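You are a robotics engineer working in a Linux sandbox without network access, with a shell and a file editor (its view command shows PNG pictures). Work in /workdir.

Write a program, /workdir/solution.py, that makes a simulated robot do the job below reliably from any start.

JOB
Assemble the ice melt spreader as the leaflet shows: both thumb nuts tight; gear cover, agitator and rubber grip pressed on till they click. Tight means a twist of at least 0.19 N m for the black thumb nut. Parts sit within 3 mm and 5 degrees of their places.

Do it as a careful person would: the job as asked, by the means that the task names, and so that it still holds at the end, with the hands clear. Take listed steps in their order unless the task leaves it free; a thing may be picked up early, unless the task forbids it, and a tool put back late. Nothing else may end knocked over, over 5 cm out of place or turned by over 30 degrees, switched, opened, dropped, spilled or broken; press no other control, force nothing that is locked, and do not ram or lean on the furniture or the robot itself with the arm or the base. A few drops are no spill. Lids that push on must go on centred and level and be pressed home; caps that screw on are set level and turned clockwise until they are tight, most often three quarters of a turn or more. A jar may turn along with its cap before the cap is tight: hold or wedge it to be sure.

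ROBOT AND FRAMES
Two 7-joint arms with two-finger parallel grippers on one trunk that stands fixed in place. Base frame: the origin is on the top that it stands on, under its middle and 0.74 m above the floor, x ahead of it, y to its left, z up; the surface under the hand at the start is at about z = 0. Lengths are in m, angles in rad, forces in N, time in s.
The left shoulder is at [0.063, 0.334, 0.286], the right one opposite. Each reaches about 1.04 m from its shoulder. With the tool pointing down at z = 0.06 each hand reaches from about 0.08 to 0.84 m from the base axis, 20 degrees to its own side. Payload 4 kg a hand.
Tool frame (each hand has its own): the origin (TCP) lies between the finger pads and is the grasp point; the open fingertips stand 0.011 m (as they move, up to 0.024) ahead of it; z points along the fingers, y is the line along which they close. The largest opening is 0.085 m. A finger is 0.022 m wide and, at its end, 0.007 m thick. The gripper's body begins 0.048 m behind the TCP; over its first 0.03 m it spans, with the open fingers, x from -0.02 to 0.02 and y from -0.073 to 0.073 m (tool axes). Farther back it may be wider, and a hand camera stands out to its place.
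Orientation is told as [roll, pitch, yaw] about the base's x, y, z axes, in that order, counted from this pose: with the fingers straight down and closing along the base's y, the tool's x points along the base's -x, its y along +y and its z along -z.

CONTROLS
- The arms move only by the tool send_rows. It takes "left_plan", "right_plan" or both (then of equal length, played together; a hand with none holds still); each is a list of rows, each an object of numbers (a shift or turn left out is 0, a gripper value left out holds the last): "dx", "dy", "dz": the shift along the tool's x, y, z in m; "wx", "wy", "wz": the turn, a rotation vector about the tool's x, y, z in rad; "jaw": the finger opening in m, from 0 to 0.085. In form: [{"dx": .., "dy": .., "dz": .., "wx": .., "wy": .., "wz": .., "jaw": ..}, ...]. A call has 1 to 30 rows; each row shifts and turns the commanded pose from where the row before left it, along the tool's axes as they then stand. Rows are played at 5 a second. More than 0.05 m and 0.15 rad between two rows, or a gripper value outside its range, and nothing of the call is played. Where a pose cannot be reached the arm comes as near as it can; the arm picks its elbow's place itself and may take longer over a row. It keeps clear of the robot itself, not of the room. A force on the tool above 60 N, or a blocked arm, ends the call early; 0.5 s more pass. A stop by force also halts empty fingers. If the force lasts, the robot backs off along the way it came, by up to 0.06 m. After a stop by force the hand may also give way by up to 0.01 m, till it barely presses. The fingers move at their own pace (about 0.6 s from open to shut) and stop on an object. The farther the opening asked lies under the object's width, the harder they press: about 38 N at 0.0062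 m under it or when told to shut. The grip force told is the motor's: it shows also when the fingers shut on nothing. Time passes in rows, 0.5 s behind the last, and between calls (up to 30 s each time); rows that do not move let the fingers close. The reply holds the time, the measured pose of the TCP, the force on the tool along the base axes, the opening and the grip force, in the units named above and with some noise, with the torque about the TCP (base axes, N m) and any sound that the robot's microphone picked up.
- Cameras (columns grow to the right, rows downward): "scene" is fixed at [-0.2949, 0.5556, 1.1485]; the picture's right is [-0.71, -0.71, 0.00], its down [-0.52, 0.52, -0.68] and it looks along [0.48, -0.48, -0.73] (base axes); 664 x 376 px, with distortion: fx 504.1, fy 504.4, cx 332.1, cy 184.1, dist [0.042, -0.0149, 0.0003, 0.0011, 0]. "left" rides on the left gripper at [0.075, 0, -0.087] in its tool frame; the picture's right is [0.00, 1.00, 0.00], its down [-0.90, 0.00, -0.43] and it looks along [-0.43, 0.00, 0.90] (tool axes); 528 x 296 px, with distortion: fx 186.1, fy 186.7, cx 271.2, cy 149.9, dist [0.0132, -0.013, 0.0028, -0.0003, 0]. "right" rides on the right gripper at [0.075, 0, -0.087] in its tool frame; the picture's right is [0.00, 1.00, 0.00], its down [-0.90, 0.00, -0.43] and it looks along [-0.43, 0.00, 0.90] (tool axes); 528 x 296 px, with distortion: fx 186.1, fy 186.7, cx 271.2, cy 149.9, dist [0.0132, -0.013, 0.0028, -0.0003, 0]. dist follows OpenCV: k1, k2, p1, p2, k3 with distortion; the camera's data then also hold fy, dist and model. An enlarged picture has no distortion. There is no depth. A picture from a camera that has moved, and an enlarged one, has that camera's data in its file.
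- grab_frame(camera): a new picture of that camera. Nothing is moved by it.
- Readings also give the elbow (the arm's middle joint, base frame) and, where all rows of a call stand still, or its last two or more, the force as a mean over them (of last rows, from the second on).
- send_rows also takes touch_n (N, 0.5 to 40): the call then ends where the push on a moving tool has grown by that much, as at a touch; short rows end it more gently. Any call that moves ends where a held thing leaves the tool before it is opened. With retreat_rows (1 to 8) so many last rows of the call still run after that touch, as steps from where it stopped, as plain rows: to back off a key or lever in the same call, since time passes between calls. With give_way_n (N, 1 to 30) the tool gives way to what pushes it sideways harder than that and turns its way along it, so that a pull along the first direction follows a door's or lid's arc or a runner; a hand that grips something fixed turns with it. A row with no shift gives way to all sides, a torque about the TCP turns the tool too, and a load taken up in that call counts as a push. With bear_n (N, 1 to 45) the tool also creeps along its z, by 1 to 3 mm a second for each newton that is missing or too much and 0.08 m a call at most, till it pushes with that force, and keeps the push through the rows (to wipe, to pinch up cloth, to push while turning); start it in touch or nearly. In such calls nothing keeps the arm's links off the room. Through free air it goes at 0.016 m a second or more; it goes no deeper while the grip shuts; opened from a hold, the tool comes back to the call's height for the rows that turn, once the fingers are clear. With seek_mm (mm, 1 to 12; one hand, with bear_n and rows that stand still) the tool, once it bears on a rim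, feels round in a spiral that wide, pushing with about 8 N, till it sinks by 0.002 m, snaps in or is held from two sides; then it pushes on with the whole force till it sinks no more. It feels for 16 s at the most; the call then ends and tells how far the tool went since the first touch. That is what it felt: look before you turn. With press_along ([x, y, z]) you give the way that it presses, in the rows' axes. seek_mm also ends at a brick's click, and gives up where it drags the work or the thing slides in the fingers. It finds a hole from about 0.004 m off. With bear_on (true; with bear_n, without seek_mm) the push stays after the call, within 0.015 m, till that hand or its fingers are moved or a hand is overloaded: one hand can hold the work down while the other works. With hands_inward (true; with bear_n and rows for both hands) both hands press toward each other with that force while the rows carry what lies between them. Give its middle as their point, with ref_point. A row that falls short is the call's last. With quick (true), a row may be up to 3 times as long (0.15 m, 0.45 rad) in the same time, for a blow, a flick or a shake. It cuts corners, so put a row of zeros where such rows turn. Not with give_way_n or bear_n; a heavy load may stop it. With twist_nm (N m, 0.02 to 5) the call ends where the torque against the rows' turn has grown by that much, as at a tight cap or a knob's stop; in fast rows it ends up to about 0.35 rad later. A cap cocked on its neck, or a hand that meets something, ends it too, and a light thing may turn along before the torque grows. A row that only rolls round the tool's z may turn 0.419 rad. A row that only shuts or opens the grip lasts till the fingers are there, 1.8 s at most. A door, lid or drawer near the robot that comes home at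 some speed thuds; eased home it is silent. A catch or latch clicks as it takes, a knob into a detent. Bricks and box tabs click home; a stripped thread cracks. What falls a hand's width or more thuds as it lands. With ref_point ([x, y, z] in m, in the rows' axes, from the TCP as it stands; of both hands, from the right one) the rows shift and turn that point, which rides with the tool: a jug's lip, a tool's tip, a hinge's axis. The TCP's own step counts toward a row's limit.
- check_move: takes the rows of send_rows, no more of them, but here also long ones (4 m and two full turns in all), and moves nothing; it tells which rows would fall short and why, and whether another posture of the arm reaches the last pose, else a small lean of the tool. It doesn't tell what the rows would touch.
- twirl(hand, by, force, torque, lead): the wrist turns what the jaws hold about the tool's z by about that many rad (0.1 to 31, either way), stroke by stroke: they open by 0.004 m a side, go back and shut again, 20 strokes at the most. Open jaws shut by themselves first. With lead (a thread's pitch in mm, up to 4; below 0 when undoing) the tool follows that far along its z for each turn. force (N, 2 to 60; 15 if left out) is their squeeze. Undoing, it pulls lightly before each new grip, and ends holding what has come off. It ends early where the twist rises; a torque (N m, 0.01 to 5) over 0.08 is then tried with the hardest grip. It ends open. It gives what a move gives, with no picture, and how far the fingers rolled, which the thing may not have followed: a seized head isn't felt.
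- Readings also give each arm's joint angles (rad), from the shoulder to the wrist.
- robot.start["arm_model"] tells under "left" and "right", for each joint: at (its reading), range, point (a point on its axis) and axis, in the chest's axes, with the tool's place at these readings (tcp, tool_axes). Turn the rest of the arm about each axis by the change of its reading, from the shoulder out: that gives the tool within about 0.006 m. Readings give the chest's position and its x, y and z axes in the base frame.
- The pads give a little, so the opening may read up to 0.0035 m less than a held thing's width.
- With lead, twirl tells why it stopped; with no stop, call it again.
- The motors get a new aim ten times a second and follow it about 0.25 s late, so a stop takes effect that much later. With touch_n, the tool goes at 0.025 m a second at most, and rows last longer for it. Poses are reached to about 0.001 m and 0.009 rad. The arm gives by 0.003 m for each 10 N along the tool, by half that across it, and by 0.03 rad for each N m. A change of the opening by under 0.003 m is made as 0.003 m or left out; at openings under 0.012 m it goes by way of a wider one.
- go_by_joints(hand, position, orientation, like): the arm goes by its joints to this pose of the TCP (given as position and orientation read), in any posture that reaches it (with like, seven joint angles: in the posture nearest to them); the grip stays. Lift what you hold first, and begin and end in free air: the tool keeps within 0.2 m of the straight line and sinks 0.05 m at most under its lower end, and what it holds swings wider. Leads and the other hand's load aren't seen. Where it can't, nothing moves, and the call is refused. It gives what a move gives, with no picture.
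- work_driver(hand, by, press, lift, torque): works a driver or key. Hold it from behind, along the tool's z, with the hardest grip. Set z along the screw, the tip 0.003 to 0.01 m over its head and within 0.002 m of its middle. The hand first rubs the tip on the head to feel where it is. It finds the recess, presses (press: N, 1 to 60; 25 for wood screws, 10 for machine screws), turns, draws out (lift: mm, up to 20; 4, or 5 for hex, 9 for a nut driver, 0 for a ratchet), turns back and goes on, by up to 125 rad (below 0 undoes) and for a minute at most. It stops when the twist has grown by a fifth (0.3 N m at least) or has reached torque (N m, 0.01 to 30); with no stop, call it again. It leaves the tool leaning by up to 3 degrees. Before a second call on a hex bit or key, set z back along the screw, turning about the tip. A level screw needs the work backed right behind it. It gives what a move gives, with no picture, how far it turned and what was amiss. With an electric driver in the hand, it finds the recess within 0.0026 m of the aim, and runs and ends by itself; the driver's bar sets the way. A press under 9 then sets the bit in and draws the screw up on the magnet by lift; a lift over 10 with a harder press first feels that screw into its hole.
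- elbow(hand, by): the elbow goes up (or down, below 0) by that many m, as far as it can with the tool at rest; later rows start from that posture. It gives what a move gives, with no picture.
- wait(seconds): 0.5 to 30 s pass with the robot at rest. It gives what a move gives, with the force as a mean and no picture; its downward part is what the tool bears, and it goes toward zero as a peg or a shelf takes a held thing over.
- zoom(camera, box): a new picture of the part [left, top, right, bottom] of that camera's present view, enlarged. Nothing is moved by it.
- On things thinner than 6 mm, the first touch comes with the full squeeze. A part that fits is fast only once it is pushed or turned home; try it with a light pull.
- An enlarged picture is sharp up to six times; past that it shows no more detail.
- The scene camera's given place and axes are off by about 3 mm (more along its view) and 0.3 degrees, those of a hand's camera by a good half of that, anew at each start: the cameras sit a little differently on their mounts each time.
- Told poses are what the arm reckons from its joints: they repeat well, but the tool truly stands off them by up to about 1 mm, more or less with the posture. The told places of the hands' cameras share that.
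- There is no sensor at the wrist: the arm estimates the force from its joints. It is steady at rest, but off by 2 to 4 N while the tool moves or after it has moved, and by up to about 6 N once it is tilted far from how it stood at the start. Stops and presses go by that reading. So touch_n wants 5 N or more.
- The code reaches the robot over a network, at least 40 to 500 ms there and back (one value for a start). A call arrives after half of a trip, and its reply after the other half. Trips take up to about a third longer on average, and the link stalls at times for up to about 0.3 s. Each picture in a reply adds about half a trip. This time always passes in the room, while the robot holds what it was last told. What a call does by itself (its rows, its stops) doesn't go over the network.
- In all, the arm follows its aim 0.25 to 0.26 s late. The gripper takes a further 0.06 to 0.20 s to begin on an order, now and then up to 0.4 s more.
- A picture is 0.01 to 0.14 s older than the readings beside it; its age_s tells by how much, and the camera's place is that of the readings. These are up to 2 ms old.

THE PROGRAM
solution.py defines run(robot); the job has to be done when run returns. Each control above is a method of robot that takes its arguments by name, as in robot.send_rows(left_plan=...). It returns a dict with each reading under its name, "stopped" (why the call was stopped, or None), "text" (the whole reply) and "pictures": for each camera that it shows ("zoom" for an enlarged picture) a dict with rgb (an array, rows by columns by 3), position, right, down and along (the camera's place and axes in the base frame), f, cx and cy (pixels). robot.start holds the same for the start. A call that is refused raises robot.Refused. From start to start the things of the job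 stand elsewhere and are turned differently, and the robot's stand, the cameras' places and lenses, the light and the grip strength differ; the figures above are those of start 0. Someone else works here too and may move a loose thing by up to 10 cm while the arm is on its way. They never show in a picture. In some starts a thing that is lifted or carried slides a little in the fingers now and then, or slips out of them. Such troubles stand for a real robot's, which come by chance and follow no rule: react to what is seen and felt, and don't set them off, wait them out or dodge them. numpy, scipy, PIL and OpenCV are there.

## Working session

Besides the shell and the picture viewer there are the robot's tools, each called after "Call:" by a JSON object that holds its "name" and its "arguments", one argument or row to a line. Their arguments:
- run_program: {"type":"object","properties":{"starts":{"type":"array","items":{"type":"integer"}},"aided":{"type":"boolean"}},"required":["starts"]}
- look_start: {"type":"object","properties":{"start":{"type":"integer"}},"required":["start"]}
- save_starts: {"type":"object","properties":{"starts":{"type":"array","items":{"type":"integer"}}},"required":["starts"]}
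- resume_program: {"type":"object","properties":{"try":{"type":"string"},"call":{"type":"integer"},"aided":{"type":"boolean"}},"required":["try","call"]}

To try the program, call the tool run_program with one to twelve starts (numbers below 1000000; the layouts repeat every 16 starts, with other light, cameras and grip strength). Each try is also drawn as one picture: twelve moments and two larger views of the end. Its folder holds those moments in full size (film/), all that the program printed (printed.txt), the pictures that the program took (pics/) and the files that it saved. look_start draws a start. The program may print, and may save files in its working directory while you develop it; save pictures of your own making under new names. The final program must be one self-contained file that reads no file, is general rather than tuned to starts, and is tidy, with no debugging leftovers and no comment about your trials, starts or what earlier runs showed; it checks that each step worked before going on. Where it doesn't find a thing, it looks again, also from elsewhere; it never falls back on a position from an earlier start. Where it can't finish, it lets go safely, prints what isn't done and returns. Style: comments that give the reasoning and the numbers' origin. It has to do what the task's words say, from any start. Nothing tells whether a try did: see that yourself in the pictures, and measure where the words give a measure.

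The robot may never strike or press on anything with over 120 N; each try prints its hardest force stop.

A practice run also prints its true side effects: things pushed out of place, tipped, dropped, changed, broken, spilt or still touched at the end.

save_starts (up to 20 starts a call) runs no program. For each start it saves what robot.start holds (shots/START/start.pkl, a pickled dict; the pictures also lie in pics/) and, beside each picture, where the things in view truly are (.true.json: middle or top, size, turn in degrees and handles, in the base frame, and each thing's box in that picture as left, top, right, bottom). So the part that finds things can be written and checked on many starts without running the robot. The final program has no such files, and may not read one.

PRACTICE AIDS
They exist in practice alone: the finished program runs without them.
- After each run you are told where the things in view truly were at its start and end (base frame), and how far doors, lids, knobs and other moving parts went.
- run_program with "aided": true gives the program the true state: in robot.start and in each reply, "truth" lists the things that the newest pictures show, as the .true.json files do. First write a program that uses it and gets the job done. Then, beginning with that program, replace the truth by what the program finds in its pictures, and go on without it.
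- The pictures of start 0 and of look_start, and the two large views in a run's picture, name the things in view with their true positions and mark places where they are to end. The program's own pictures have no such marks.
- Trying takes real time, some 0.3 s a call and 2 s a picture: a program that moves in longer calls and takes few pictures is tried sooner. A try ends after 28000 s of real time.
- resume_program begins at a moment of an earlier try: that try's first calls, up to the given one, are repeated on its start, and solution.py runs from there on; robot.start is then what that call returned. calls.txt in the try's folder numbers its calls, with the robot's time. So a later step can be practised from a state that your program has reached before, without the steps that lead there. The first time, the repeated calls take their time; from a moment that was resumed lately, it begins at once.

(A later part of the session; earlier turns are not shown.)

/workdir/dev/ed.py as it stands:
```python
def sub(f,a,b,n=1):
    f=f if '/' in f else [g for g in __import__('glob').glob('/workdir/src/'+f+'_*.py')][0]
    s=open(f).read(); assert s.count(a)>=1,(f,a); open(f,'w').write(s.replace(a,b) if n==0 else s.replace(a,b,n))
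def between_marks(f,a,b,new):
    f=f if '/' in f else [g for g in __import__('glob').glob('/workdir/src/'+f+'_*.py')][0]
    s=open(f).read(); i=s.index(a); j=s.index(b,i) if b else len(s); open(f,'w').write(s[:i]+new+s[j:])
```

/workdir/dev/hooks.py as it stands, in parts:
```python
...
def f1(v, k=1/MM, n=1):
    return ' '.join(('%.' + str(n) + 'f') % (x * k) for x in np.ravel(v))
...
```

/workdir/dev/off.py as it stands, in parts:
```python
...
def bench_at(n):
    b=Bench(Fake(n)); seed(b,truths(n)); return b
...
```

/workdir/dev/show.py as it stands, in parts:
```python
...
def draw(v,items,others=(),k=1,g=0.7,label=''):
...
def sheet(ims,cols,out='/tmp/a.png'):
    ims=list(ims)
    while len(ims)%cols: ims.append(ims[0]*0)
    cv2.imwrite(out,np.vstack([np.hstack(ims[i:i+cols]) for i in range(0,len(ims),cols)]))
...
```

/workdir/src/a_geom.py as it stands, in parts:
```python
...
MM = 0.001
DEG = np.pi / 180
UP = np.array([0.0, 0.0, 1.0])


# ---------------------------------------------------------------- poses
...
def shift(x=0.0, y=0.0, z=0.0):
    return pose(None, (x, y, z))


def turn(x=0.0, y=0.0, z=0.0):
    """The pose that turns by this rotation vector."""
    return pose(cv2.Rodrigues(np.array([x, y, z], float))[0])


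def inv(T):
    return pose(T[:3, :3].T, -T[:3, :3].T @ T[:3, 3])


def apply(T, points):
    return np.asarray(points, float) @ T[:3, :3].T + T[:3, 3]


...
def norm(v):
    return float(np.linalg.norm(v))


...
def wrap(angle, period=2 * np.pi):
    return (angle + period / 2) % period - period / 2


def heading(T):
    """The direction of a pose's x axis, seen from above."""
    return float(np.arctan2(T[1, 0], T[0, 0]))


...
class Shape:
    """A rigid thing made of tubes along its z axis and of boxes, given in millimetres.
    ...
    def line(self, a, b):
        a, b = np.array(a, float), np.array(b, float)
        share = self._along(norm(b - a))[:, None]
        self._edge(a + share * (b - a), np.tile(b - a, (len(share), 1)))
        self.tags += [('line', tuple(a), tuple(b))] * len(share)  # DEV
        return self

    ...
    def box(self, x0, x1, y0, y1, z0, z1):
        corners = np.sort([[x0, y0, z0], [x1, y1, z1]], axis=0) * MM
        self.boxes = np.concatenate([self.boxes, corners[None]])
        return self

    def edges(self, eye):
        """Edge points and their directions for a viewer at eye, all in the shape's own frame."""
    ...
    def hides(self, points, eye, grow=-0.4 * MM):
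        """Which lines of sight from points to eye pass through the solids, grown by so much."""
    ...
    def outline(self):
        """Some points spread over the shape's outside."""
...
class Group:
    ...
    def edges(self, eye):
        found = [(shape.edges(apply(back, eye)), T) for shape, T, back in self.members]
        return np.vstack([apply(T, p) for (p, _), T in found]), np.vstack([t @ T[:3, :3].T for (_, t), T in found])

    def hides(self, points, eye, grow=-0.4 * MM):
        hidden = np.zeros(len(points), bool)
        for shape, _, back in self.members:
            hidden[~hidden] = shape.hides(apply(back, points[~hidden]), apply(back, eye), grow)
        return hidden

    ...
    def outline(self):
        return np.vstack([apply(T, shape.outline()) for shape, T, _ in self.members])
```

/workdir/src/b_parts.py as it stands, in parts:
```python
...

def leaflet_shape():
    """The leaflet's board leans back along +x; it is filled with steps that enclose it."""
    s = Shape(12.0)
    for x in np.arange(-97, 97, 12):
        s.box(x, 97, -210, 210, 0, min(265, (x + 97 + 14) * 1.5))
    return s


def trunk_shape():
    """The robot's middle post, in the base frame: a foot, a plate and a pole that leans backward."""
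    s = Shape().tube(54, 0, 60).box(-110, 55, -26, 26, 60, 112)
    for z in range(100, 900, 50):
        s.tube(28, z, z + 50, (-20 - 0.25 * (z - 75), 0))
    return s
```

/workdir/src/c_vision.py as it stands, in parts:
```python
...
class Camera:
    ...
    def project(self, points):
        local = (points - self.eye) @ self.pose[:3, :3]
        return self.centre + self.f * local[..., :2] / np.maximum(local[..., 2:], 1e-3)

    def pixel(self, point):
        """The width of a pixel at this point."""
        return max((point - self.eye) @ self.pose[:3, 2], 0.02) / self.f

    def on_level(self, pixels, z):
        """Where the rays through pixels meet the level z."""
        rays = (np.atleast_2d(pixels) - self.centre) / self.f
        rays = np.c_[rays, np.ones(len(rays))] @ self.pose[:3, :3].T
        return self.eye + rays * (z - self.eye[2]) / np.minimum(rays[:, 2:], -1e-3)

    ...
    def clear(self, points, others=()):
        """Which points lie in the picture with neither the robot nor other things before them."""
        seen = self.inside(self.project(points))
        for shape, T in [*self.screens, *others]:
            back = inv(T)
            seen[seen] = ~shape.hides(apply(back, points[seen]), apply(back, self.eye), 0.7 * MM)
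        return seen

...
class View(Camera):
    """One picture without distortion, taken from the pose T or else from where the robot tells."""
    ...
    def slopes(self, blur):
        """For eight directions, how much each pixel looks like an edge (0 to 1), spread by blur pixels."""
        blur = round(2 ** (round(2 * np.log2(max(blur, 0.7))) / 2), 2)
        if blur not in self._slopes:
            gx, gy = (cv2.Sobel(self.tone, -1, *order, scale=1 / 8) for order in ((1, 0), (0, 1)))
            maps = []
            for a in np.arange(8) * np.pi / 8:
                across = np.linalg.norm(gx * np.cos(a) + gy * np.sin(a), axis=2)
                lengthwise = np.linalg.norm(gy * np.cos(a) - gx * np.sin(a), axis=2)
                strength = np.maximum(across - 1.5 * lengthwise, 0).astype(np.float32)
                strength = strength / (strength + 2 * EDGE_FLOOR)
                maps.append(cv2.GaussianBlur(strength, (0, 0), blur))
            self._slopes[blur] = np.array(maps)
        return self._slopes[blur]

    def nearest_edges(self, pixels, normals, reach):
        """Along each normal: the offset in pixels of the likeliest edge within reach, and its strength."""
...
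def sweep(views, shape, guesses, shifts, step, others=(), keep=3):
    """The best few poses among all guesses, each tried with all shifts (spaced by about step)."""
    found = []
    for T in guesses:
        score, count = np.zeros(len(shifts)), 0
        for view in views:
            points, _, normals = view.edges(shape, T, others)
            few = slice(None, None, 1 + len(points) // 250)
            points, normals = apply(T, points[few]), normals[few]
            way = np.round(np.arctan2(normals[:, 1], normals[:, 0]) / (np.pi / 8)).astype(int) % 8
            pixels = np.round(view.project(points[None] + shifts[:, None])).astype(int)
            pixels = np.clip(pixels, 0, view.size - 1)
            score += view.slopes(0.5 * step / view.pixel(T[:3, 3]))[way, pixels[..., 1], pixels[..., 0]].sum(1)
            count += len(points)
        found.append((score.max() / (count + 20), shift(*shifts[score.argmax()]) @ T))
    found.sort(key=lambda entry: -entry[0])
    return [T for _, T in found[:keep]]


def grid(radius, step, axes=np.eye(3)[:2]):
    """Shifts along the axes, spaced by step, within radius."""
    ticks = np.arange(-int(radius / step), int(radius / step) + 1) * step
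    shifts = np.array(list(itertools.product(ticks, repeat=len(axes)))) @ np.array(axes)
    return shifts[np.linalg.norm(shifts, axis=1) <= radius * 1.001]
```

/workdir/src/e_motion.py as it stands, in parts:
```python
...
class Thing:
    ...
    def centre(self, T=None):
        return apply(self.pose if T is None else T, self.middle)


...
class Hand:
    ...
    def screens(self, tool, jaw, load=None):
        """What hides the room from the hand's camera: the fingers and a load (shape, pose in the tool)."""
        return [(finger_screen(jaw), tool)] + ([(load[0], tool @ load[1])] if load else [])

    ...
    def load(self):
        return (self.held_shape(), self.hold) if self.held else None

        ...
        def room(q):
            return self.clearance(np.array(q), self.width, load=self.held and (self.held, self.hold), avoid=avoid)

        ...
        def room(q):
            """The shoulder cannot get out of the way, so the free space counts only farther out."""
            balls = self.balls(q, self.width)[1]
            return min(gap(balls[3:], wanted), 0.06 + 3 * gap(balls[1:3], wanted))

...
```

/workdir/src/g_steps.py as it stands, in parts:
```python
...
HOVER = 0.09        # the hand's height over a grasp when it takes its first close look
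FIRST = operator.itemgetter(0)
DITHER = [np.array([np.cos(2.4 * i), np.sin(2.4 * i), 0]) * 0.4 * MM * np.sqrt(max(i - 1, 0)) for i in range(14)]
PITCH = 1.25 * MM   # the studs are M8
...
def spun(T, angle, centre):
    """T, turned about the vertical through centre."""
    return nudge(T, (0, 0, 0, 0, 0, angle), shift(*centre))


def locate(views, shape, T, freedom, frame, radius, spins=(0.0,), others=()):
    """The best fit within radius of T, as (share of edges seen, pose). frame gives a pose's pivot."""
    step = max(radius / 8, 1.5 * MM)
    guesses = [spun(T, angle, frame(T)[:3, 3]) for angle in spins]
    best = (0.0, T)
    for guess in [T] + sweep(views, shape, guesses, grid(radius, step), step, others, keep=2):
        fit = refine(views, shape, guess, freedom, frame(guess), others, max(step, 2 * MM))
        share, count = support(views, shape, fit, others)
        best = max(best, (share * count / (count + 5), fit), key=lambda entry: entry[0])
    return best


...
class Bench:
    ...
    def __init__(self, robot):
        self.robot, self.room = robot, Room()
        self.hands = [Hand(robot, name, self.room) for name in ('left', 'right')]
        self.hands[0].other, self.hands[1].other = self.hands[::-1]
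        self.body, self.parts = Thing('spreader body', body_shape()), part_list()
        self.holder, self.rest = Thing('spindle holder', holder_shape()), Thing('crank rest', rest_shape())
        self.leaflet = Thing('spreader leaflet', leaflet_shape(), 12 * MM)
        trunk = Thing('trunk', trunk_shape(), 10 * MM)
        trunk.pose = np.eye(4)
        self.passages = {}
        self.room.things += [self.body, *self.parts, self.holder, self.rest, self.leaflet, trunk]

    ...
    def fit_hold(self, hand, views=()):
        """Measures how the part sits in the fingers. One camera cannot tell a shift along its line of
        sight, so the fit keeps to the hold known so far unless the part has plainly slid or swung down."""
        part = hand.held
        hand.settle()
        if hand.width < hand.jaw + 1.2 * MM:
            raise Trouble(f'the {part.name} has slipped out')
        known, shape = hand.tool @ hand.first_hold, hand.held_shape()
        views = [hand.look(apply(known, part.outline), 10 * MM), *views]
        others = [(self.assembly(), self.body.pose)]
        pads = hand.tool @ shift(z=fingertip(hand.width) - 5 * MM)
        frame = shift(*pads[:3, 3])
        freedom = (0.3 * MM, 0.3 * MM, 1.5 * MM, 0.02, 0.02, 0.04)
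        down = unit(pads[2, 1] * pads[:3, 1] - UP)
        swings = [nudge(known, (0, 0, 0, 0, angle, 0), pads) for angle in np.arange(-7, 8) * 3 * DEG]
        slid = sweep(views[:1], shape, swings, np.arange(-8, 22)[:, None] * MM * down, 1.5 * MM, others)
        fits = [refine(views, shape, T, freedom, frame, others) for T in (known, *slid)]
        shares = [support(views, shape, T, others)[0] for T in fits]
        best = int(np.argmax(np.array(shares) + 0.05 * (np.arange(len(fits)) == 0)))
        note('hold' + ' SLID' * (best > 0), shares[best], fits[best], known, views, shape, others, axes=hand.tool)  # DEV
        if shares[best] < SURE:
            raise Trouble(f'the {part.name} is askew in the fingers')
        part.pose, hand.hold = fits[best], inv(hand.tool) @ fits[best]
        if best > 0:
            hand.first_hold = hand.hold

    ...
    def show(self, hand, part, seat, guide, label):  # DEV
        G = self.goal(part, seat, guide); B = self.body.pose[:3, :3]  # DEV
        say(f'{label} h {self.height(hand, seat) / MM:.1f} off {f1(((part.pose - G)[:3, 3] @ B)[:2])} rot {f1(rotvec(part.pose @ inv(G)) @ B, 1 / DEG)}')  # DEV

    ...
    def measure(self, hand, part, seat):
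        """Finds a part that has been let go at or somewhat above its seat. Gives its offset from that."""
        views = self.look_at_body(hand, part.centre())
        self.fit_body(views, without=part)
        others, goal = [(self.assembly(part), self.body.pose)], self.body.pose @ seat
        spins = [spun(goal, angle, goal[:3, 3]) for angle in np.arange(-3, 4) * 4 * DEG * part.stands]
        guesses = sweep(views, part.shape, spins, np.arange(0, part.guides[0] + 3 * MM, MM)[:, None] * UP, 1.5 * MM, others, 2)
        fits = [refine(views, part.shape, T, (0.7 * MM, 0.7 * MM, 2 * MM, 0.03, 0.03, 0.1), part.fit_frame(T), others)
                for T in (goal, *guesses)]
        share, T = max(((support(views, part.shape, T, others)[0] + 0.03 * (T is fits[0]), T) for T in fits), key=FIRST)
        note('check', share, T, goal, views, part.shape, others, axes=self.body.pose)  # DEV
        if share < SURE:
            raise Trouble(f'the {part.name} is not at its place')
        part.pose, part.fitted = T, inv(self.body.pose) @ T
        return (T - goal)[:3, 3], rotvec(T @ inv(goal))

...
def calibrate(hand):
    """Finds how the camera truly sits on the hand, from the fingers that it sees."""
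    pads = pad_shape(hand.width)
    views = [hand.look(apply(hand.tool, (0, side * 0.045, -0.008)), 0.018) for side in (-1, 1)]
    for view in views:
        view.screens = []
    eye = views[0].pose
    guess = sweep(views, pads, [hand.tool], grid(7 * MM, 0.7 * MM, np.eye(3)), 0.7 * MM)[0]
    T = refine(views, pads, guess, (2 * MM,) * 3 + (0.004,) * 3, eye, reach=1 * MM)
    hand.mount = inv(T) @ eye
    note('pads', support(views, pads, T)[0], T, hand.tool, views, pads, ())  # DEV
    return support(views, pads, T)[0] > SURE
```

View /tmp/a.png

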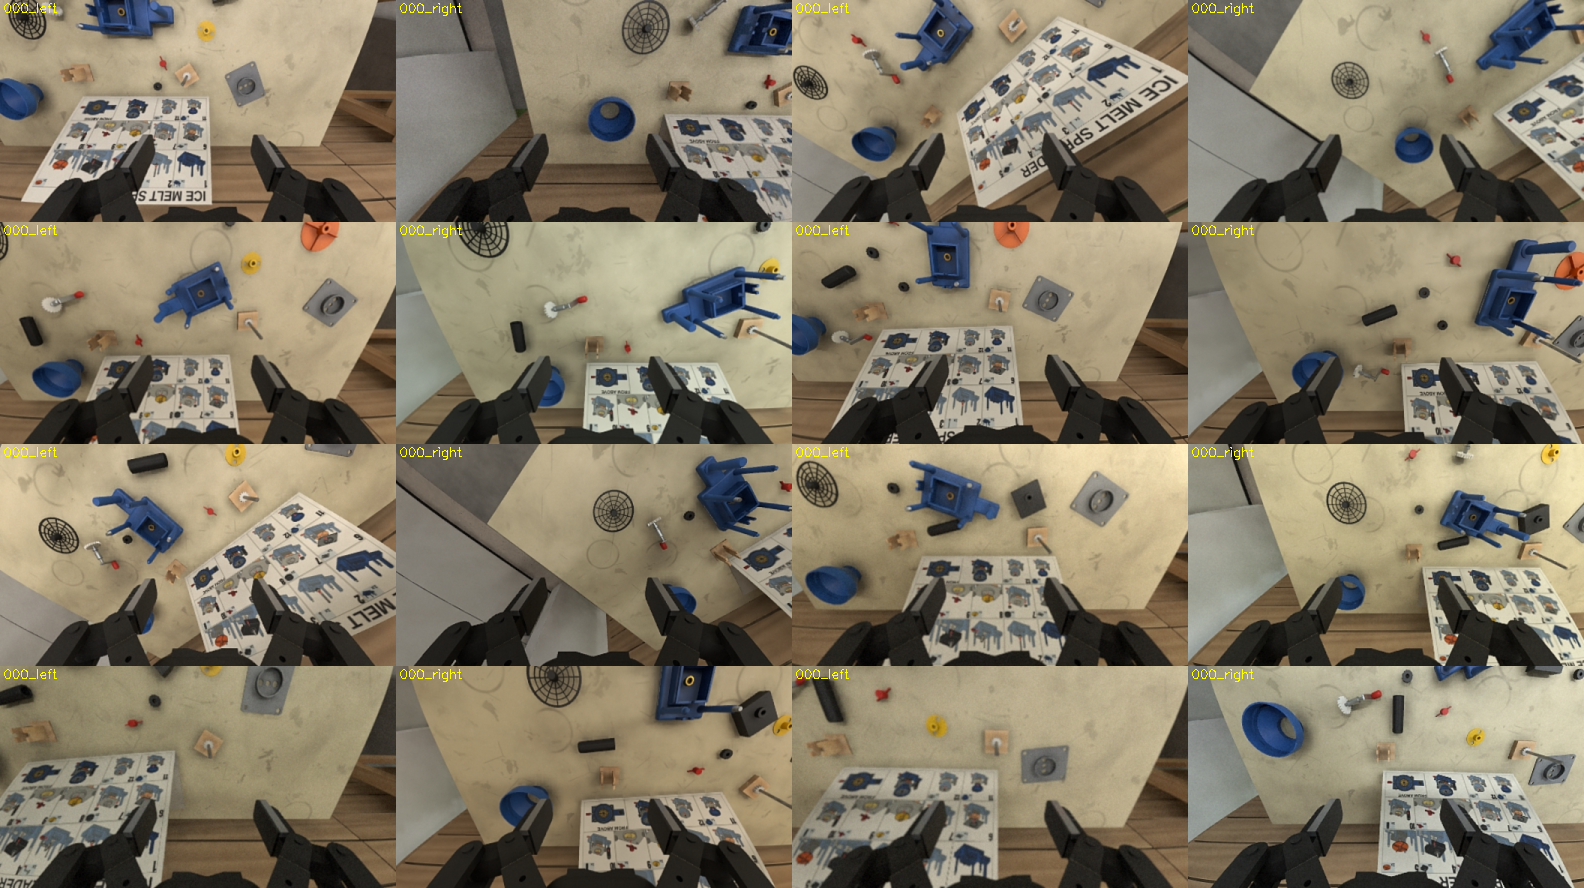

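Call:
{"name": "save_starts", "arguments": {
  "starts": [100,101,102,103,104,105,106,107,108,109,110,111,112,113,114,115]
}}

```text
shots/100: start.pkl, pics/000_scene.true.json, pics/000_right.true.json, pics/000_left.true.json
shots/101: start.pkl, pics/000_scene.true.json, pics/000_right.true.json, pics/000_left.true.json
shots/102: start.pkl, pics/000_scene.true.json, pics/000_right.true.json, pics/000_left.true.json
shots/103: start.pkl, pics/000_scene.true.json, pics/000_right.true.json, pics/000_left.true.json
shots/104: start.pkl, pics/000_scene.true.json, pics/000_right.true.json, pics/000_left.true.json
shots/105: start.pkl, pics/000_scene.true.json, pics/000_right.true.json, pics/000_left.true.json
shots/106: start.pkl, pics/000_scene.true.json, pics/000_right.true.json, pics/000_left.true.json
shots/107: start.pkl, pics/000_scene.true.json, pics/000_right.true.json, pics/000_left.true.json
shots/108: start.pkl, pics/000_scene.true.json, pics/000_right.true.json, pics/000_left.true.json
shots/109: start.pkl, pics/000_scene.true.json, pics/000_right.true.json, pics/000_left.true.json
shots/110: start.pkl, pics/000_scene.true.json, pics/000_right.true.json, pics/000_left.true.json
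shots/111: start.pkl, pics/000_scene.true.json, pics/000_right.true.json, pics/000_left.true.json
shots/112: start.pkl, pics/000_scene.true.json, pics/000_right.true.json, pics/000_left.true.json
shots/113: start.pkl, pics/000_scene.true.json, pics/000_right.true.json, pics/000_left.true.json
shots/114: start.pkl, pics/000_scene.true.json, pics/000_right.true.json, pics/000_left.true.json
shots/115: start.pkl, pics/000_scene.true.json, pics/000_right.true.json, pics/000_left.true.json
```

```bash
cd /workdir && cat > /tmp/c1.py <<'EOF'
exec(open('/workdir/dev/off.py').read())
import matplotlib
EOF
python3 /tmp/c1.py 2>&1 | tail -1; python3 -c "
import json
for t in json.load(open('/workdir/shots/1/pics/000_scene.true.json'))['things']: print({k:v for k,v in t.items() if k!='box'})" | cut -c1-220
```

```text
ModuleNotFoundError: No module named 'matplotlib'
{'name': 'spreader body', 'centre': [0.43, -0.114, 0.061], 'size': [0.196, 0.1, 0.122], 'yaw': 8.0, 'tilt': 0, 'foot_top_z': [0.0, 0.122]}
{'name': 'gear spindle', 'centre': [0.377, 0.18, 0.064], 'size': [0.024, 0.024, 0.117], 'yaw': -91.0, 'tilt': 0, 'foot_top_z': [0.005, 0.122]}
{'name': 'gear crank', 'centre': [0.511, -0.264, 0.038], 'size': [0.092, 0.041, 0.064], 'yaw': -86.0, 'tilt': 0, 'foot_top_z': [0.006, 0.071]}
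{'name': 'spinner disc', 'centre': [0.336, 0.417, 0.011], 'size': [0.088, 0.087, 0.022], 'yaw': -147.0, 'tilt': 0, 'foot_top_z': [0.0, 0.022]}
{'name': 'hopper deck', 'centre': [0.522, 0.261, 0.009], 'size': [0.124, 0.1, 0.017], 'yaw': -8.0, 'tilt': 0, 'foot_top_z': [0.0, 0.017]}
{'name': 'flow disc', 'centre': [0.397, 0.038, 0.01], 'size': [0.05, 0.05, 0.019], 'yaw': -37.0, 'tilt': 0, 'foot_top_z': [0.0, 0.019]}
{'name': 'hopper', 'centre': [0.571, -0.444, 0.04], 'size': [0.124, 0.122, 0.08], 'yaw': -81.0, 'tilt': 0, 'foot_top_z': [0.0, 0.08]}
{'name': 'lump sieve', 'centre': [0.304, -0.509, 0.012], 'size': [0.116, 0.116, 0.024], 'yaw': -154.0, 'tilt': 0, 'foot_top_z': [0.0, 0.024]}
{'name': 'gear cover', 'centre': [0.163, -0.013, 0.018], 'size': [0.072, 0.068, 0.036], 'yaw': -54.0, 'tilt': 0, 'foot_top_z': [0.0, 0.036]}
{'name': 'black thumb nut', 'centre': [0.306, -0.009, 0.008], 'size': [0.026, 0.026, 0.015], 'yaw': -158.0, 'tilt': 0, 'foot_top_z': [0.0, 0.015]}
{'name': 'black thumb nut', 'centre': [0.142, 0.163, 0.008], 'size': [0.026, 0.026, 0.015], 'yaw': -104.0, 'tilt': 0, 'foot_top_z': [0.0, 0.015]}
{'name': 'agitator', 'centre': [0.222, -0.186, 0.009], 'size': [0.044, 0.017, 0.018], 'yaw': 98.0, 'tilt': 0, 'foot_top_z': [0.0, 0.018]}
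{'name': 'rubber grip', 'centre': [0.383, -0.334, 0.015], 'size': [0.03, 0.03, 0.09], 'yaw': 41.0, 'tilt': 90, 'foot_top_z': [0.0, 0.03]}
{'name': 'crank rest', 'centre': [0.51, -0.251, 0.027], 'size': [0.054, 0.052, 0.054], 'yaw': -86.0, 'tilt': 0, 'foot_top_z': [0.0, 0.054]}
{'name': 'spreader leaflet', 'centre': [0.666, -0.036, 0.133], 'size': [0.42, 0.193, 0.265], 'yaw': -91.0, 'tilt': 0, 'foot_top_z': [0.0, 0.265]}
{'name': 'spindle holder', 'centre': [0.377, 0.18, 0.008], 'size': [0.056, 0.056, 0.015], 'yaw': -91.0, 'tilt': 0, 'foot_top_z': [0.0, 0.015]}
```

```bash
cd /workdir && cat > /tmp/c1.py <<'EOF'
exec(open('/workdir/dev/off.py').read())
def sil(view,shape,T,grow):
    c=view.project(apply(T,shape.outline())); lo=np.clip(c.min(0),0,view.size-1).astype(int); hi=np.clip(c.max(0)+1,0,view.size-1).astype(int)
    if (hi-lo).min()<2: return np.zeros((0,2),int)
    px=np.mgrid[lo[0]:hi[0],lo[1]:hi[1]].reshape(2,-1).T; P=view.on_level(px,-0.001); B=inv(T)
    ok=shape.hides(apply(B,P),apply(B,view.eye),grow)&view.clear(P)
    return px[ok]
data={}; tables=[]
for n in list(range(16))+list(range(100,116)):
    b=bench_at(n)
    for h in b.hands:
        v=View(b.robot.start['pictures'][h.name],None,h.screens(h.tool,h.width))
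        G=apply(b.room.wall,grid(0.45,0.015)+(-0.45,0,0)); G=G[(apply(inv(b.room.wall),G)[:,0]<-0.23)&(apply(inv(b.room.wall),G)[:,0]>-0.75)]; G=G[v.clear(G)]
        px=np.round(v.project(G)).astype(int); L=np.log(v.rgb.astype(float)+8); F=np.dstack([L[...,0]-L[...,1],L[...,2]-L[...,1],L[...,1]])
        t=np.median(F[px[:,1],px[:,0]],0); tables.append(t); F-=t
        data.setdefault('table',[]).append(F[px[::8,1],px[::8,0]])
        for th in [b.body,*b.parts,b.holder,b.rest]:
            if th.pose is None or not v.clear(th.centre()[None],[(b.leaflet.shape,b.leaflet.pose)])[0]: continue
            p=sil(v,th.shape,th.pose,-1.5*MM)
            if len(p): p=p[np.random.randint(len(p),size=25)]; data.setdefault(th.name,[]).append(F[p[:,1],p[:,0]])
print(np.round(np.percentile(tables,[0,5,50,95,100],axis=0),2))
for k,d in data.items():
    d=np.vstack(d); print('%-16s'%k,len(d),' | '.join(f1(np.percentile(d[:,i],[5,25,50,75,95]),1,2) for i in range(3)))
EOF
python3 /tmp/c1.py
```

```text
[[-0.03 -0.32  4.63]
 [ 0.02 -0.25  4.83]
 [ 0.08 -0.21  5.04]
 [ 0.11 -0.14  5.23]
 [ 0.19 -0.09  5.29]]
table            7005 -0.37 -0.01 -0.00 0.01 0.05 | -0.05 -0.01 0.00 0.02 0.58 | -0.98 -0.17 0.00 0.09 0.18
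spreader body    1050 -0.59 -0.46 -0.39 -0.32 -0.11 | 0.24 0.55 0.60 0.64 0.75 | -1.59 -1.09 -0.86 -0.68 -0.47
gear spindle     1000 -0.04 -0.03 -0.01 0.02 0.06 | -0.04 0.02 0.08 0.12 0.14 | -0.66 -0.49 -0.27 0.10 0.25
hopper deck      675 -0.08 -0.06 -0.06 -0.05 -0.02 | 0.08 0.15 0.17 0.18 0.20 | -0.84 -0.44 -0.34 -0.27 -0.14
black thumb nut  1575 -0.06 -0.04 -0.02 -0.00 0.04 | -0.04 0.04 0.11 0.16 0.19 | -1.62 -1.22 -1.01 -0.76 -0.40
flow disc        925 0.10 0.13 0.16 0.21 0.29 | -2.21 -1.52 -1.01 -0.72 -0.50 | -0.69 -0.32 -0.09 0.04 0.14
agitator         1125 0.34 0.72 0.90 1.03 1.17 | -0.11 -0.04 0.02 0.07 0.13 | -1.53 -1.19 -0.97 -0.71 -0.45
hopper           1150 -0.68 -0.60 -0.48 -0.38 -0.16 | 0.34 0.55 0.61 0.70 0.75 | -1.41 -1.13 -0.94 -0.76 -0.60
lump sieve       775 -0.08 -0.05 -0.04 -0.02 0.02 | 0.02 0.09 0.13 0.16 0.19 | -1.68 -1.37 -1.18 -0.94 -0.73
spindle holder   1075 -0.03 0.07 0.11 0.13 0.15 | -0.13 -0.10 -0.07 -0.03 0.13 | -0.68 -0.17 -0.06 0.02 0.12
crank rest       1575 0.01 0.12 0.14 0.16 0.20 | -0.20 -0.13 -0.10 -0.08 0.05 | -0.82 -0.49 -0.31 -0.19 0.00
gear crank       1100 -0.07 -0.04 -0.03 0.02 0.99 | -0.02 0.05 0.10 0.12 0.17 | -1.18 -0.50 -0.23 0.05 0.25
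spinner disc     125 0.36 0.49 0.53 0.55 0.81 | -0.56 -0.29 -0.24 -0.20 -0.13 | -0.99 -0.39 -0.28 -0.24 -0.12
rubber grip      850 -0.07 -0.05 -0.03 -0.00 0.03 | -0.03 0.04 0.13 0.16 0.19 | -1.70 -1.47 -1.28 -1.12 -0.42
gear cover       250 -0.08 -0.06 -0.05 -0.03 0.02 | -0.00 0.14 0.17 0.18 0.21 | -1.51 -0.89 -0.75 -0.65 -0.51
```

```bash
cd /workdir && cat > /tmp/c2.py <<'EOF'
exec(open('/workdir/dev/off.py').read())
ims=[]
for n in (0,1,2,3,5,6,7,9,10,11,13,15):
    b=bench_at(n); v=View(b.robot.start['pictures']['scene']); W=b.room.wall
    xs=np.arange(0.3,-1.1,-0.005); ys=np.arange(1.0,-1.0,-0.005)
    P=np.array([[ (x,y,0) for y in ys] for x in xs]); px=v.project(apply(W,P.reshape(-1,3))).reshape(len(xs),len(ys),2)
    im=cv2.remap(v.rgb[:,:,::-1],px.astype(np.float32),None,cv2.INTER_LINEAR).copy()
    for y in (-0.65,0,0.65): cv2.line(im,(int((1-y)/.005),0),(int((1-y)/.005),280),(0,255,0),1)
    cv2.line(im,(0,60),(400,60),(0,255,0),1)
    for h in b.hands:
        s=apply(inv(W),h.arm.shoulder); cv2.circle(im,(int((1-s[1])/.005),int((.3-s[0])/.005)),5,(0,0,255),2)
    cv2.putText(im,str(n),(3,14),0,0.5,(0,255,255),1); ims.append(im)
cv2.imwrite('/tmp/a.png',np.vstack([np.hstack(ims[i:i+4]) for i in range(0,12,4)]))
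EOF
python3 /tmp/c2.py
```

```text
(no output)
```

View /tmp/a.png

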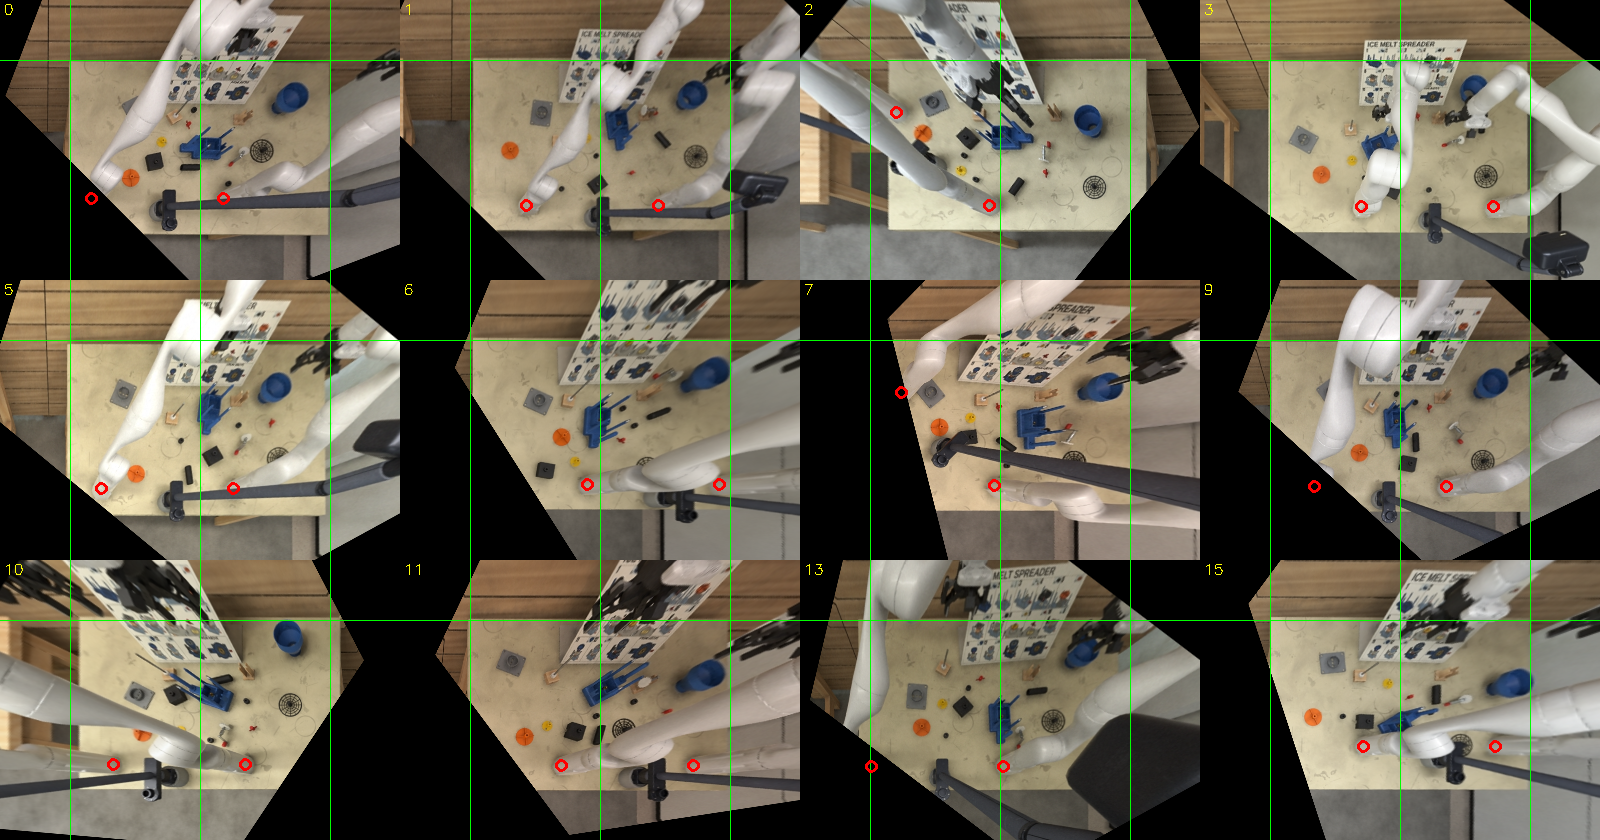

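```bash
cd /workdir && cat > /tmp/c3.py <<'EOF'
exec(open('/workdir/dev/off.py').read())
# best board lines: scan offsets for the lower and upper edge and the sides
V=[]
for n in list(range(16)):
    b=bench_at(n)
    for c in ('left','right','scene'):
        h=[h for h in b.hands if h.name==c]
        V.append((View(b.robot.start['pictures'][c],None,h[0].screens(h[0].tool,.085) if h else []),b.leaflet.pose))
def score(s):
    tot=n=0
    for v,T in V:
        p,px,nn=v.edges(s,T)
        if len(p):
            o,st=v.nearest_edges(px,nn,1.5); tot+=np.sum(np.minimum(st,0.08)*np.exp(-o*o)); n+=len(p)
    return tot/n
for z in (0,3,6): print('low',z,[ '%d:%.3f'%(x,score(Shape(12.).line((x,-200,z),(x,200,z)))) for x in range(-100,-88,2)])
for z in (259,262,265): print('top',z,[ '%d:%.3f'%(x,score(Shape(12.).line((x,-200,z),(x,200,z)))) for x in range(76,100,3)])
for x1 in (85,90,95): print('side',x1,[ '%d:%.3f'%(y,score(Shape(12.).line((-96,y,3),(x1,y,265)).line((-96,-y,3),(x1,-y,265)))) for y in range(206,214,2)])
EOF
python3 /tmp/c3.py
```

```text
low 0 ['-100:0.011', '-98:0.017', '-96:0.029', '-94:0.037', '-92:0.031', '-90:0.022']
low 3 ['-100:0.014', '-98:0.026', '-96:0.038', '-94:0.035', '-92:0.023', '-90:0.015']
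low 6 ['-100:0.021', '-98:0.036', '-96:0.038', '-94:0.026', '-92:0.015', '-90:0.012']
top 259 ['76:0.011', '79:0.013', '82:0.014', '85:0.015', '88:0.015', '91:0.015', '94:0.015', '97:0.013']
top 262 ['76:0.012', '79:0.014', '82:0.017', '85:0.014', '88:0.014', '91:0.015', '94:0.011', '97:0.011']
top 265 ['76:0.015', '79:0.017', '82:0.012', '85:0.014', '88:0.014', '91:0.011', '94:0.011', '97:0.011']
side 85 ['206:0.019', '208:0.021', '210:0.023', '212:0.023']
side 90 ['206:0.019', '208:0.020', '210:0.021', '212:0.022']
side 95 ['206:0.019', '208:0.020', '210:0.021', '212:0.021']
```

```bash
cd /workdir && sed -i '/^for z in (0,3,6)/,$d' /tmp/c3.py && cat >> /tmp/c3.py <<'EOF'
r=sorted([(score(Shape(20.).line((x,-200,z),(x,200,z))),x,z) for z in range(250,272,3) for x in range(50,100,3)])[::-1][:6]; print(r)
r=sorted([(score(Shape(15.).line((-95,y,3),(x1,y,263)).line((-95,-y,3),(x1,-y,263))),x1,y) for x1 in range(50,100,5) for y in (208,210,212)])[::-1][:6]; print(r)
EOF
python3 /tmp/c3.py
```

```text
[(np.float64(0.02671486903688039), 53, 256), (np.float64(0.02640225300752831), 50, 259), (np.float64(0.02603977398623871), 50, 262), (np.float64(0.02583290600298064), 56, 253), (np.float64(0.02552860988110049), 59, 250), (np.float64(0.025108552912401834), 65, 256)]
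[(np.float64(0.035984246494375906), 55, 212), (np.float64(0.03559385973957028), 50, 212), (np.float64(0.03359441054859206), 60, 212), (np.float64(0.033227503883970874), 50, 210), (np.float64(0.03243580545845275), 55, 210), (np.float64(0.030130986767867574), 65, 212)]
```

```bash
cd /workdir && sed -i '/^r=sorted/,$d' /tmp/c3.py && cat >> /tmp/c3.py <<'EOF'
r=sorted([(round(score(Shape(20.).line((x,-200,z),(x,200,z))),3),x,z) for z in range(256,270,2) for x in range(30,64,3)])[::-1][:6]; print(r)
r=sorted([(round(score(Shape(15.).line((-95,y,3),(x1,y,263)).line((-95,-y,3),(x1,-y,263))),3),x1,y) for x1 in range(30,64,4) for y in (209,210,211,213)])[::-1][:6]; print(r)
exec(open('/workdir/dev/show.py').read().split('def draw')[1].join(['def draw','']).split("def rundir")[0])
s=Shape(12.).line((-95,-210,3),(-95,210,3)).line((52,-210,263),(52,210,263)).line((-95,210,3),(52,210,263)).line((-95,-210,3),(52,-210,263))
sheet([draw(V[i][0],[(s,V[i][1])],k=0.9,g=1) for i in (0,6,8,23,32,35)],3)
EOF
python3 /tmp/c3.py
```

```text
[(np.float64(0.029), 45, 266), (np.float64(0.029), 42, 268), (np.float64(0.028), 48, 264), (np.float64(0.028), 45, 268), (np.float64(0.027), 51, 258), (np.float64(0.027), 48, 262)]
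[(np.float64(0.036), 54, 211), (np.float64(0.036), 50, 211), (np.float64(0.035), 46, 211), (np.float64(0.034), 58, 211), (np.float64(0.033), 58, 213), (np.float64(0.033), 54, 213)]
```

View /tmp/a.png

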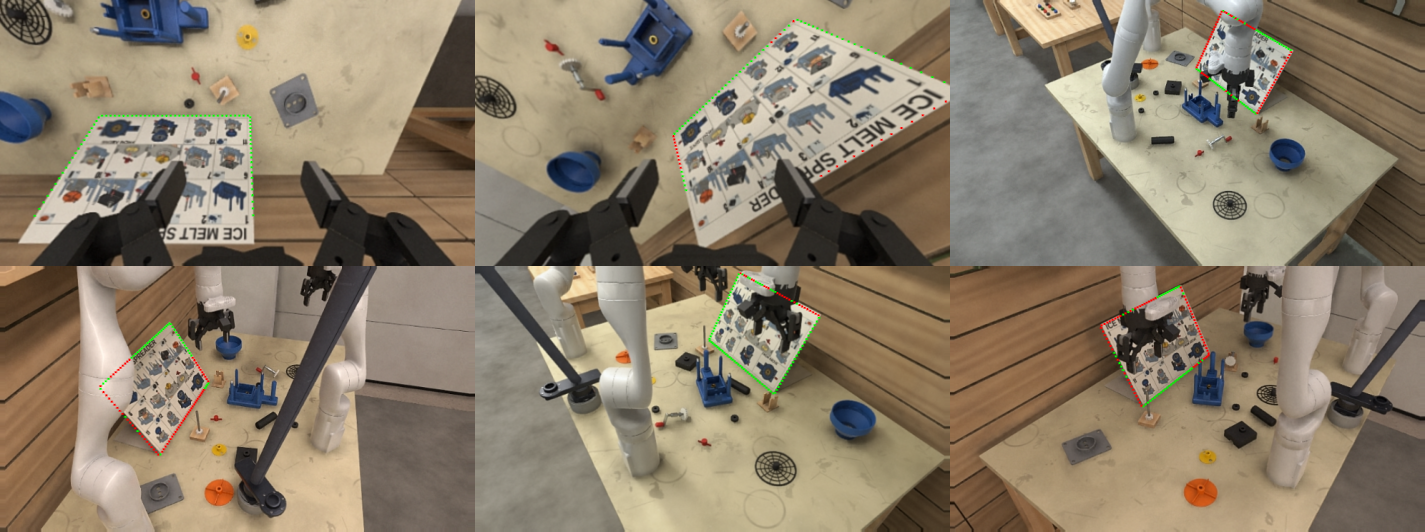

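```bash
cd /workdir && cat > /tmp/e7.py <<'EOF'
exec(open('/workdir/dev/ed.py').read())
between_marks('b', "def leaflet_shape():", "def trunk_shape", '''def leaflet_shape():
    """The leaflet's board leans back along +x; it is filled with steps that stay just behind its face."""
    s = Shape(12.0).line((-95, -210, 3), (-95, 210, 3)).line((48, -210, 264), (48, 210, 264))
    for x in np.arange(-92, 50, 10):
        s.box(x, 97, -208, 208, 0, (x + 95) * 1.8)
    return s.line((-95, -210, 3), (48, -210, 264)).line((-95, 210, 3), (48, 210, 264))


''')
sub('g', "leaflet_shape(), 12 * MM)", "leaflet_shape(), 20 * MM)")
sub('c', '''"""The best few poses among all guesses, each tried with all shifts (spaced by about step)."""''',
 '''"""The best few poses, with their scores, among all guesses tried with all shifts (spaced by step)."""''')
sub('c', '''    found.sort(key=lambda entry: -entry[0])
    return [T for _, T in found[:keep]]''', '''    return sorted(found, key=FIRST, reverse=True)[:keep]''')
sub('c', "                maps.append(cv2.GaussianBlur(strength, (0, 0), blur))", "                maps.append(np.pad(cv2.GaussianBlur(strength, (0, 0), blur)[1:-1, 1:-1], 1))")
sub('g', "FIRST = operator.itemgetter(0)\n", "")
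sub('a', "UP = np.array([0.0, 0.0, 1.0])\n", "UP = np.array([0.0, 0.0, 1.0])\nFIRST = operator.itemgetter(0)\n")
sub('g', "for guess in [T] + sweep(", "for _, guess in [(0, T)] + sweep(")
sub('g', "for T in (known, *slid)]", "for _, T in [(0, known)] + slid]")
sub('g', "for T in (goal, *guesses)]", "for _, T in [(0, goal)] + guesses]")
sub('g', "0.7 * MM)[0]\n", "0.7 * MM)[0][1]\n")
EOF
python3 /tmp/e7.py; cat > /tmp/c4.py <<'EOF'
exec(open('/workdir/dev/off.py').read())
shape=leaflet_shape()
for n in list(range(16))+list(range(100,116)):
    b=bench_at(n); t0=time.time()
    V=[View(b.robot.start['pictures'][h.name],None,h.screens(h.tool,.085)) for h in b.hands]+[View(b.robot.start['pictures']['scene'])]
    guesses=[turn(z=a*DEG)@shift(x,y) for a in range(-60,61,4) for x in np.arange(.3,.81,.125) for y in np.arange(-.5,.51,.125)]
    top=sweep(V,shape,guesses,grid(.09,.015),.015,keep=25)
    t1=time.time()-t0
    fine=sorted([sweep(V,shape,[spun(T,a*DEG,T[:3,3]) for a in (-2,-1,0,1,2)],grid(.016,.004),.004,keep=1)[0] for s,T in top],key=FIRST,reverse=True)
    err=lambda T:norm((T-b.leaflet.pose)[:3,3])
    false=[s for s,T in fine if err(T)>0.03]
    print(n,'rank',[i for i,(s,T) in enumerate(top) if err(T)<0.03][:1],'best %.2f err %.0f yaw %.1f false %.2f'%(fine[0][0],err(fine[0][1])/MM,wrap(heading(fine[0][1])-heading(b.leaflet.pose))/DEG,false[0] if false else 0),'%.0fs'%t1,end=' | ' if n%2==0 else '\n')
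EOF
python3 /tmp/c4.py
```

```text
0 rank [0] best 0.49 err 1 yaw 0.0 false 0.44 3s | 1 rank [0] best 0.50 err 3 yaw 0.0 false 0.41 3s
2 rank [0] best 0.51 err 2 yaw 0.0 false 0.39 3s | 3 rank [0] best 0.60 err 2 yaw 0.0 false 0.38 3s
4 rank [0] best 0.53 err 3 yaw 0.0 false 0.37 3s | 5 rank [0] best 0.51 err 2 yaw 0.0 false 0.42 3s
6 rank [0] best 0.52 err 2 yaw 0.0 false 0.34 3s | 7 rank [0] best 0.48 err 2 yaw 1.0 false 0.34 3s
8 rank [0] best 0.49 err 2 yaw 0.0 false 0.42 3s | 9 rank [0] best 0.47 err 2 yaw 0.0 false 0.34 3s
10 rank [0] best 0.54 err 2 yaw 0.0 false 0.33 3s | 11 rank [0] best 0.56 err 2 yaw 0.0 false 0.38 3s
12 rank [0] best 0.50 err 7 yaw 0.0 false 0.41 3s | 13 rank [0] best 0.50 err 3 yaw 0.0 false 0.34 3s
14 rank [0] best 0.51 err 4 yaw -1.0 false 0.40 3s | 15 rank [0] best 0.46 err 2 yaw 0.0 false 0.34 3s
100 rank [0] best 0.44 err 620 yaw -3.0 false 0.44 3s | 101 rank [0] best 0.52 err 2 yaw 0.0 false 0.34 3s
102 rank [0] best 0.42 err 944 yaw -57.0 false 0.42 3s | 103 rank [0] best 0.53 err 4 yaw 0.0 false 0.38 3s
104 rank [0] best 0.45 err 1 yaw 0.0 false 0.32 4s | 105 rank [0] best 0.46 err 3 yaw 0.0 false 0.34 3s
106 rank [0] best 0.52 err 2 yaw -1.0 false 0.34 3s | 107 rank [0] best 0.49 err 2 yaw -2.0 false 0.39 3s
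108 rank [0] best 0.50 err 4 yaw 0.0 false 0.41 3s | 109 rank [0] best 0.51 err 3 yaw 1.0 false 0.32 3s
110 rank [0] best 0.53 err 3 yaw 1.0 false 0.38 3s | 111 rank [0] best 0.52 err 1 yaw 0.0 false 0.33 3s
112 rank [0] best 0.53 err 4 yaw 0.0 false 0.36 3s | 113 rank [0] best 0.44 err 1 yaw 0.0 false 0.38 3s
114 rank [0] best 0.56 err 2 yaw 0.0 false 0.36 3s | 115 rank [0] best 0.61 err 2 yaw 0.0 false 0.35 3s
```

```bash
cd /workdir && cat > src/h_search.py <<'EOF'


# ---------------------------------------------------------------- finding things on the table

# Colours as log(red / green), log(blue / green) and log(green), each less the table's own value, which
# takes out a camera's cast and gain. Black, grey and white count as one, since shading mixes them up.
COLOURS = {'table': [(0, 0, 0.1), (0, 0, -0.5)], 'wood': [(0.13, -0.09, -0.25)], 'blue': [(-0.42, 0.6, -0.9)],
           'yellow': [(0.17, -0.75, -0.1)], 'orange': [(0.52, -0.26, -0.3)], 'red': [(0.8, 0, -0.9)],
           'plain': [(-0.02, 0.08, -1.2), (-0.05, 0.16, -0.5), (-0.03, 0.14, 0.1)]}


def colour_masks(view, table):
    """For each colour the pixels that have it. table holds points that mostly show the bare top."""
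    logs = np.log(view.rgb.astype(np.float32) + 8)
    tint = logs[..., [0, 2, 1]] - logs[..., [1, 1, 1]] * (1, 1, 0)
    x, y = np.round(view.project(table[view.clear(table)])).astype(int).T
    tint -= np.median(tint[y, x], axis=0) if len(x) else 0
    distances = [np.min([np.linalg.norm((tint - sample) * (1, 1, 0.2), axis=2) for sample in samples], axis=0)
                 for samples in COLOURS.values()]
    nearest = np.argmin(distances, axis=0)
    masks = {name: np.uint8(nearest == i) for i, name in enumerate(COLOURS)}
    # Where blue blends into the table's beige, the pixels look grey.
    masks['plain'][cv2.dilate(masks['blue'], np.ones((3, 3))) > 0] = 0
    return masks
EOF
cat > /tmp/c4.py <<'EOF'
exec(open('/workdir/dev/off.py').read())
shape=leaflet_shape()
face=np.array([(-95+143*s,y,3+261*s) for s in np.linspace(.05,.95,12) for y in np.linspace(-195,195,16)])*MM
front=np.array([(x,y,0) for x in np.arange(-.6,-.1,.02) for y in np.arange(-.5,.5,.02)])
def paper(V,T):
    good=tot=0
    for v in V:
        m=colour_masks(v,apply(T,front)); P=apply(T,face); x,y=np.round(v.project(P[v.clear(P)])).astype(int).T
        busy=v.slopes(0.012/v.pixel(T[:3,3])).min(0)
        good+=np.sum(busy[y,x]>0.02); tot+=len(x)
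    return good/(tot+20)
def busy(V,T):
    out=[]
    for v in V:
        P=apply(T,face); x,y=np.round(v.project(P[v.clear(P)])).astype(int).T
        out+=list(v.slopes(0.015/v.pixel(T[:3,3]))[:,y,x].min(0))
    return np.percentile(out,30) if out else 0,len(out)
for n in list(range(0,16,3))+list(range(100,116)):
    b=bench_at(n); t0=time.time()
    V=[View(b.robot.start['pictures'][h.name],None,h.screens(h.tool,.085)) for h in b.hands]+[View(b.robot.start['pictures']['scene'])]
    guesses=[turn(z=a*DEG)@shift(x,y) for a in range(-60,61,4) for x in np.arange(.3,.81,.125) for y in np.arange(-.5,.51,.125)]
    top=sweep(V,shape,guesses,grid(.09,.015),.015,keep=25)
    fine=sorted([sweep(V,shape,[spun(T,a*DEG,T[:3,3]) for a in (-2,-1,0,1,2)],grid(.016,.004),.004,keep=1)[0] for s,T in top],key=FIRST,reverse=True)
    err=lambda T:norm((T-b.leaflet.pose)[:3,3])
    tr=[(s,T) for s,T in fine if err(T)<0.03][0]; fa=[(s,T) for s,T in fine if err(T)>0.03][:3]
    print(n,' | '.join('%.2f busy %.3f %d e%.0f'%(s,*busy(V,T),err(T)/MM) for s,T in [tr]+fa))
EOF
python3 /tmp/c4.py
```

```text
0 0.49 busy 0.049 409 e1 | 0.44 busy 0.004 214 e589 | 0.43 busy 0.005 229 e450 | 0.42 busy 0.004 214 e584
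3 0.60 busy 0.053 280 e2 | 0.38 busy 0.004 129 e543 | 0.37 busy 0.038 279 e67 | 0.36 busy 0.004 132 e537
6 0.52 busy 0.069 331 e2 | 0.34 busy 0.063 340 e30 | 0.31 busy 0.047 345 e88 | 0.31 busy 0.028 334 e163
9 0.47 busy 0.033 356 e2 | 0.34 busy 0.006 166 e522 | 0.34 busy 0.006 122 e444 | 0.34 busy 0.006 141 e553
12 0.50 busy 0.040 405 e7 | 0.41 busy 0.003 214 e542 | 0.39 busy 0.021 186 e942 | 0.39 busy 0.021 187 e941
15 0.46 busy 0.053 402 e2 | 0.34 busy 0.008 205 e285 | 0.33 busy 0.008 204 e287 | 0.32 busy 0.008 204 e285
100 0.44 busy 0.047 407 e5 | 0.44 busy 0.005 217 e620 | 0.44 busy 0.005 217 e620 | 0.43 busy 0.005 216 e626
101 0.52 busy 0.060 324 e2 | 0.34 busy 0.069 206 e104 | 0.34 busy 0.072 205 e104 | 0.34 busy 0.066 218 e98
102 0.41 busy 0.058 316 e12 | 0.42 busy 0.015 124 e944 | 0.38 busy 0.014 130 e934 | 0.36 busy 0.014 126 e969
103 0.53 busy 0.045 389 e4 | 0.38 busy 0.019 84 e947 | 0.32 busy 0.029 408 e86 | 0.31 busy 0.031 405 e86
104 0.45 busy 0.052 355 e1 | 0.32 busy 0.044 388 e86 | 0.31 busy 0.044 388 e86 | 0.31 busy 0.034 359 e169
105 0.46 busy 0.050 373 e3 | 0.34 busy 0.010 184 e442 | 0.32 busy 0.010 184 e442 | 0.30 busy 0.009 192 e438
106 0.52 busy 0.048 413 e2 | 0.34 busy 0.039 424 e59 | 0.32 busy 0.009 243 e470 | 0.32 busy 0.043 394 e87
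107 0.49 busy 0.050 363 e2 | 0.39 busy 0.037 324 e158 | 0.38 busy 0.050 362 e45 | 0.37 busy 0.039 326 e159
108 0.50 busy 0.048 371 e4 | 0.41 busy 0.015 180 e951 | 0.41 busy 0.015 179 e953 | 0.40 busy 0.016 180 e951
109 0.51 busy 0.059 398 e3 | 0.32 busy 0.040 401 e105 | 0.32 busy 0.004 224 e327 | 0.31 busy 0.055 287 e118
110 0.53 busy 0.062 374 e3 | 0.38 busy 0.005 192 e1070 | 0.37 busy 0.005 192 e1068 | 0.37 busy 0.002 132 e830
111 0.52 busy 0.052 411 e1 | 0.33 busy 0.004 206 e792 | 0.33 busy 0.052 324 e130 | 0.33 busy 0.056 329 e115
112 0.53 busy 0.057 396 e4 | 0.36 busy 0.003 248 e407 | 0.35 busy 0.003 249 e370 | 0.33 busy 0.002 237 e707
113 0.44 busy 0.054 361 e1 | 0.38 busy 0.003 224 e506 | 0.36 busy 0.003 202 e419 | 0.33 busy 0.053 276 e125
114 0.56 busy 0.054 424 e2 | 0.36 busy 0.026 334 e168 | 0.34 busy 0.029 335 e165 | 0.34 busy 0.028 331 e168
115 0.61 busy 0.057 328 e2 | 0.35 busy 0.043 343 e63 | 0.34 busy 0.018 364 e170 | 0.34 busy 0.019 366 e169
```

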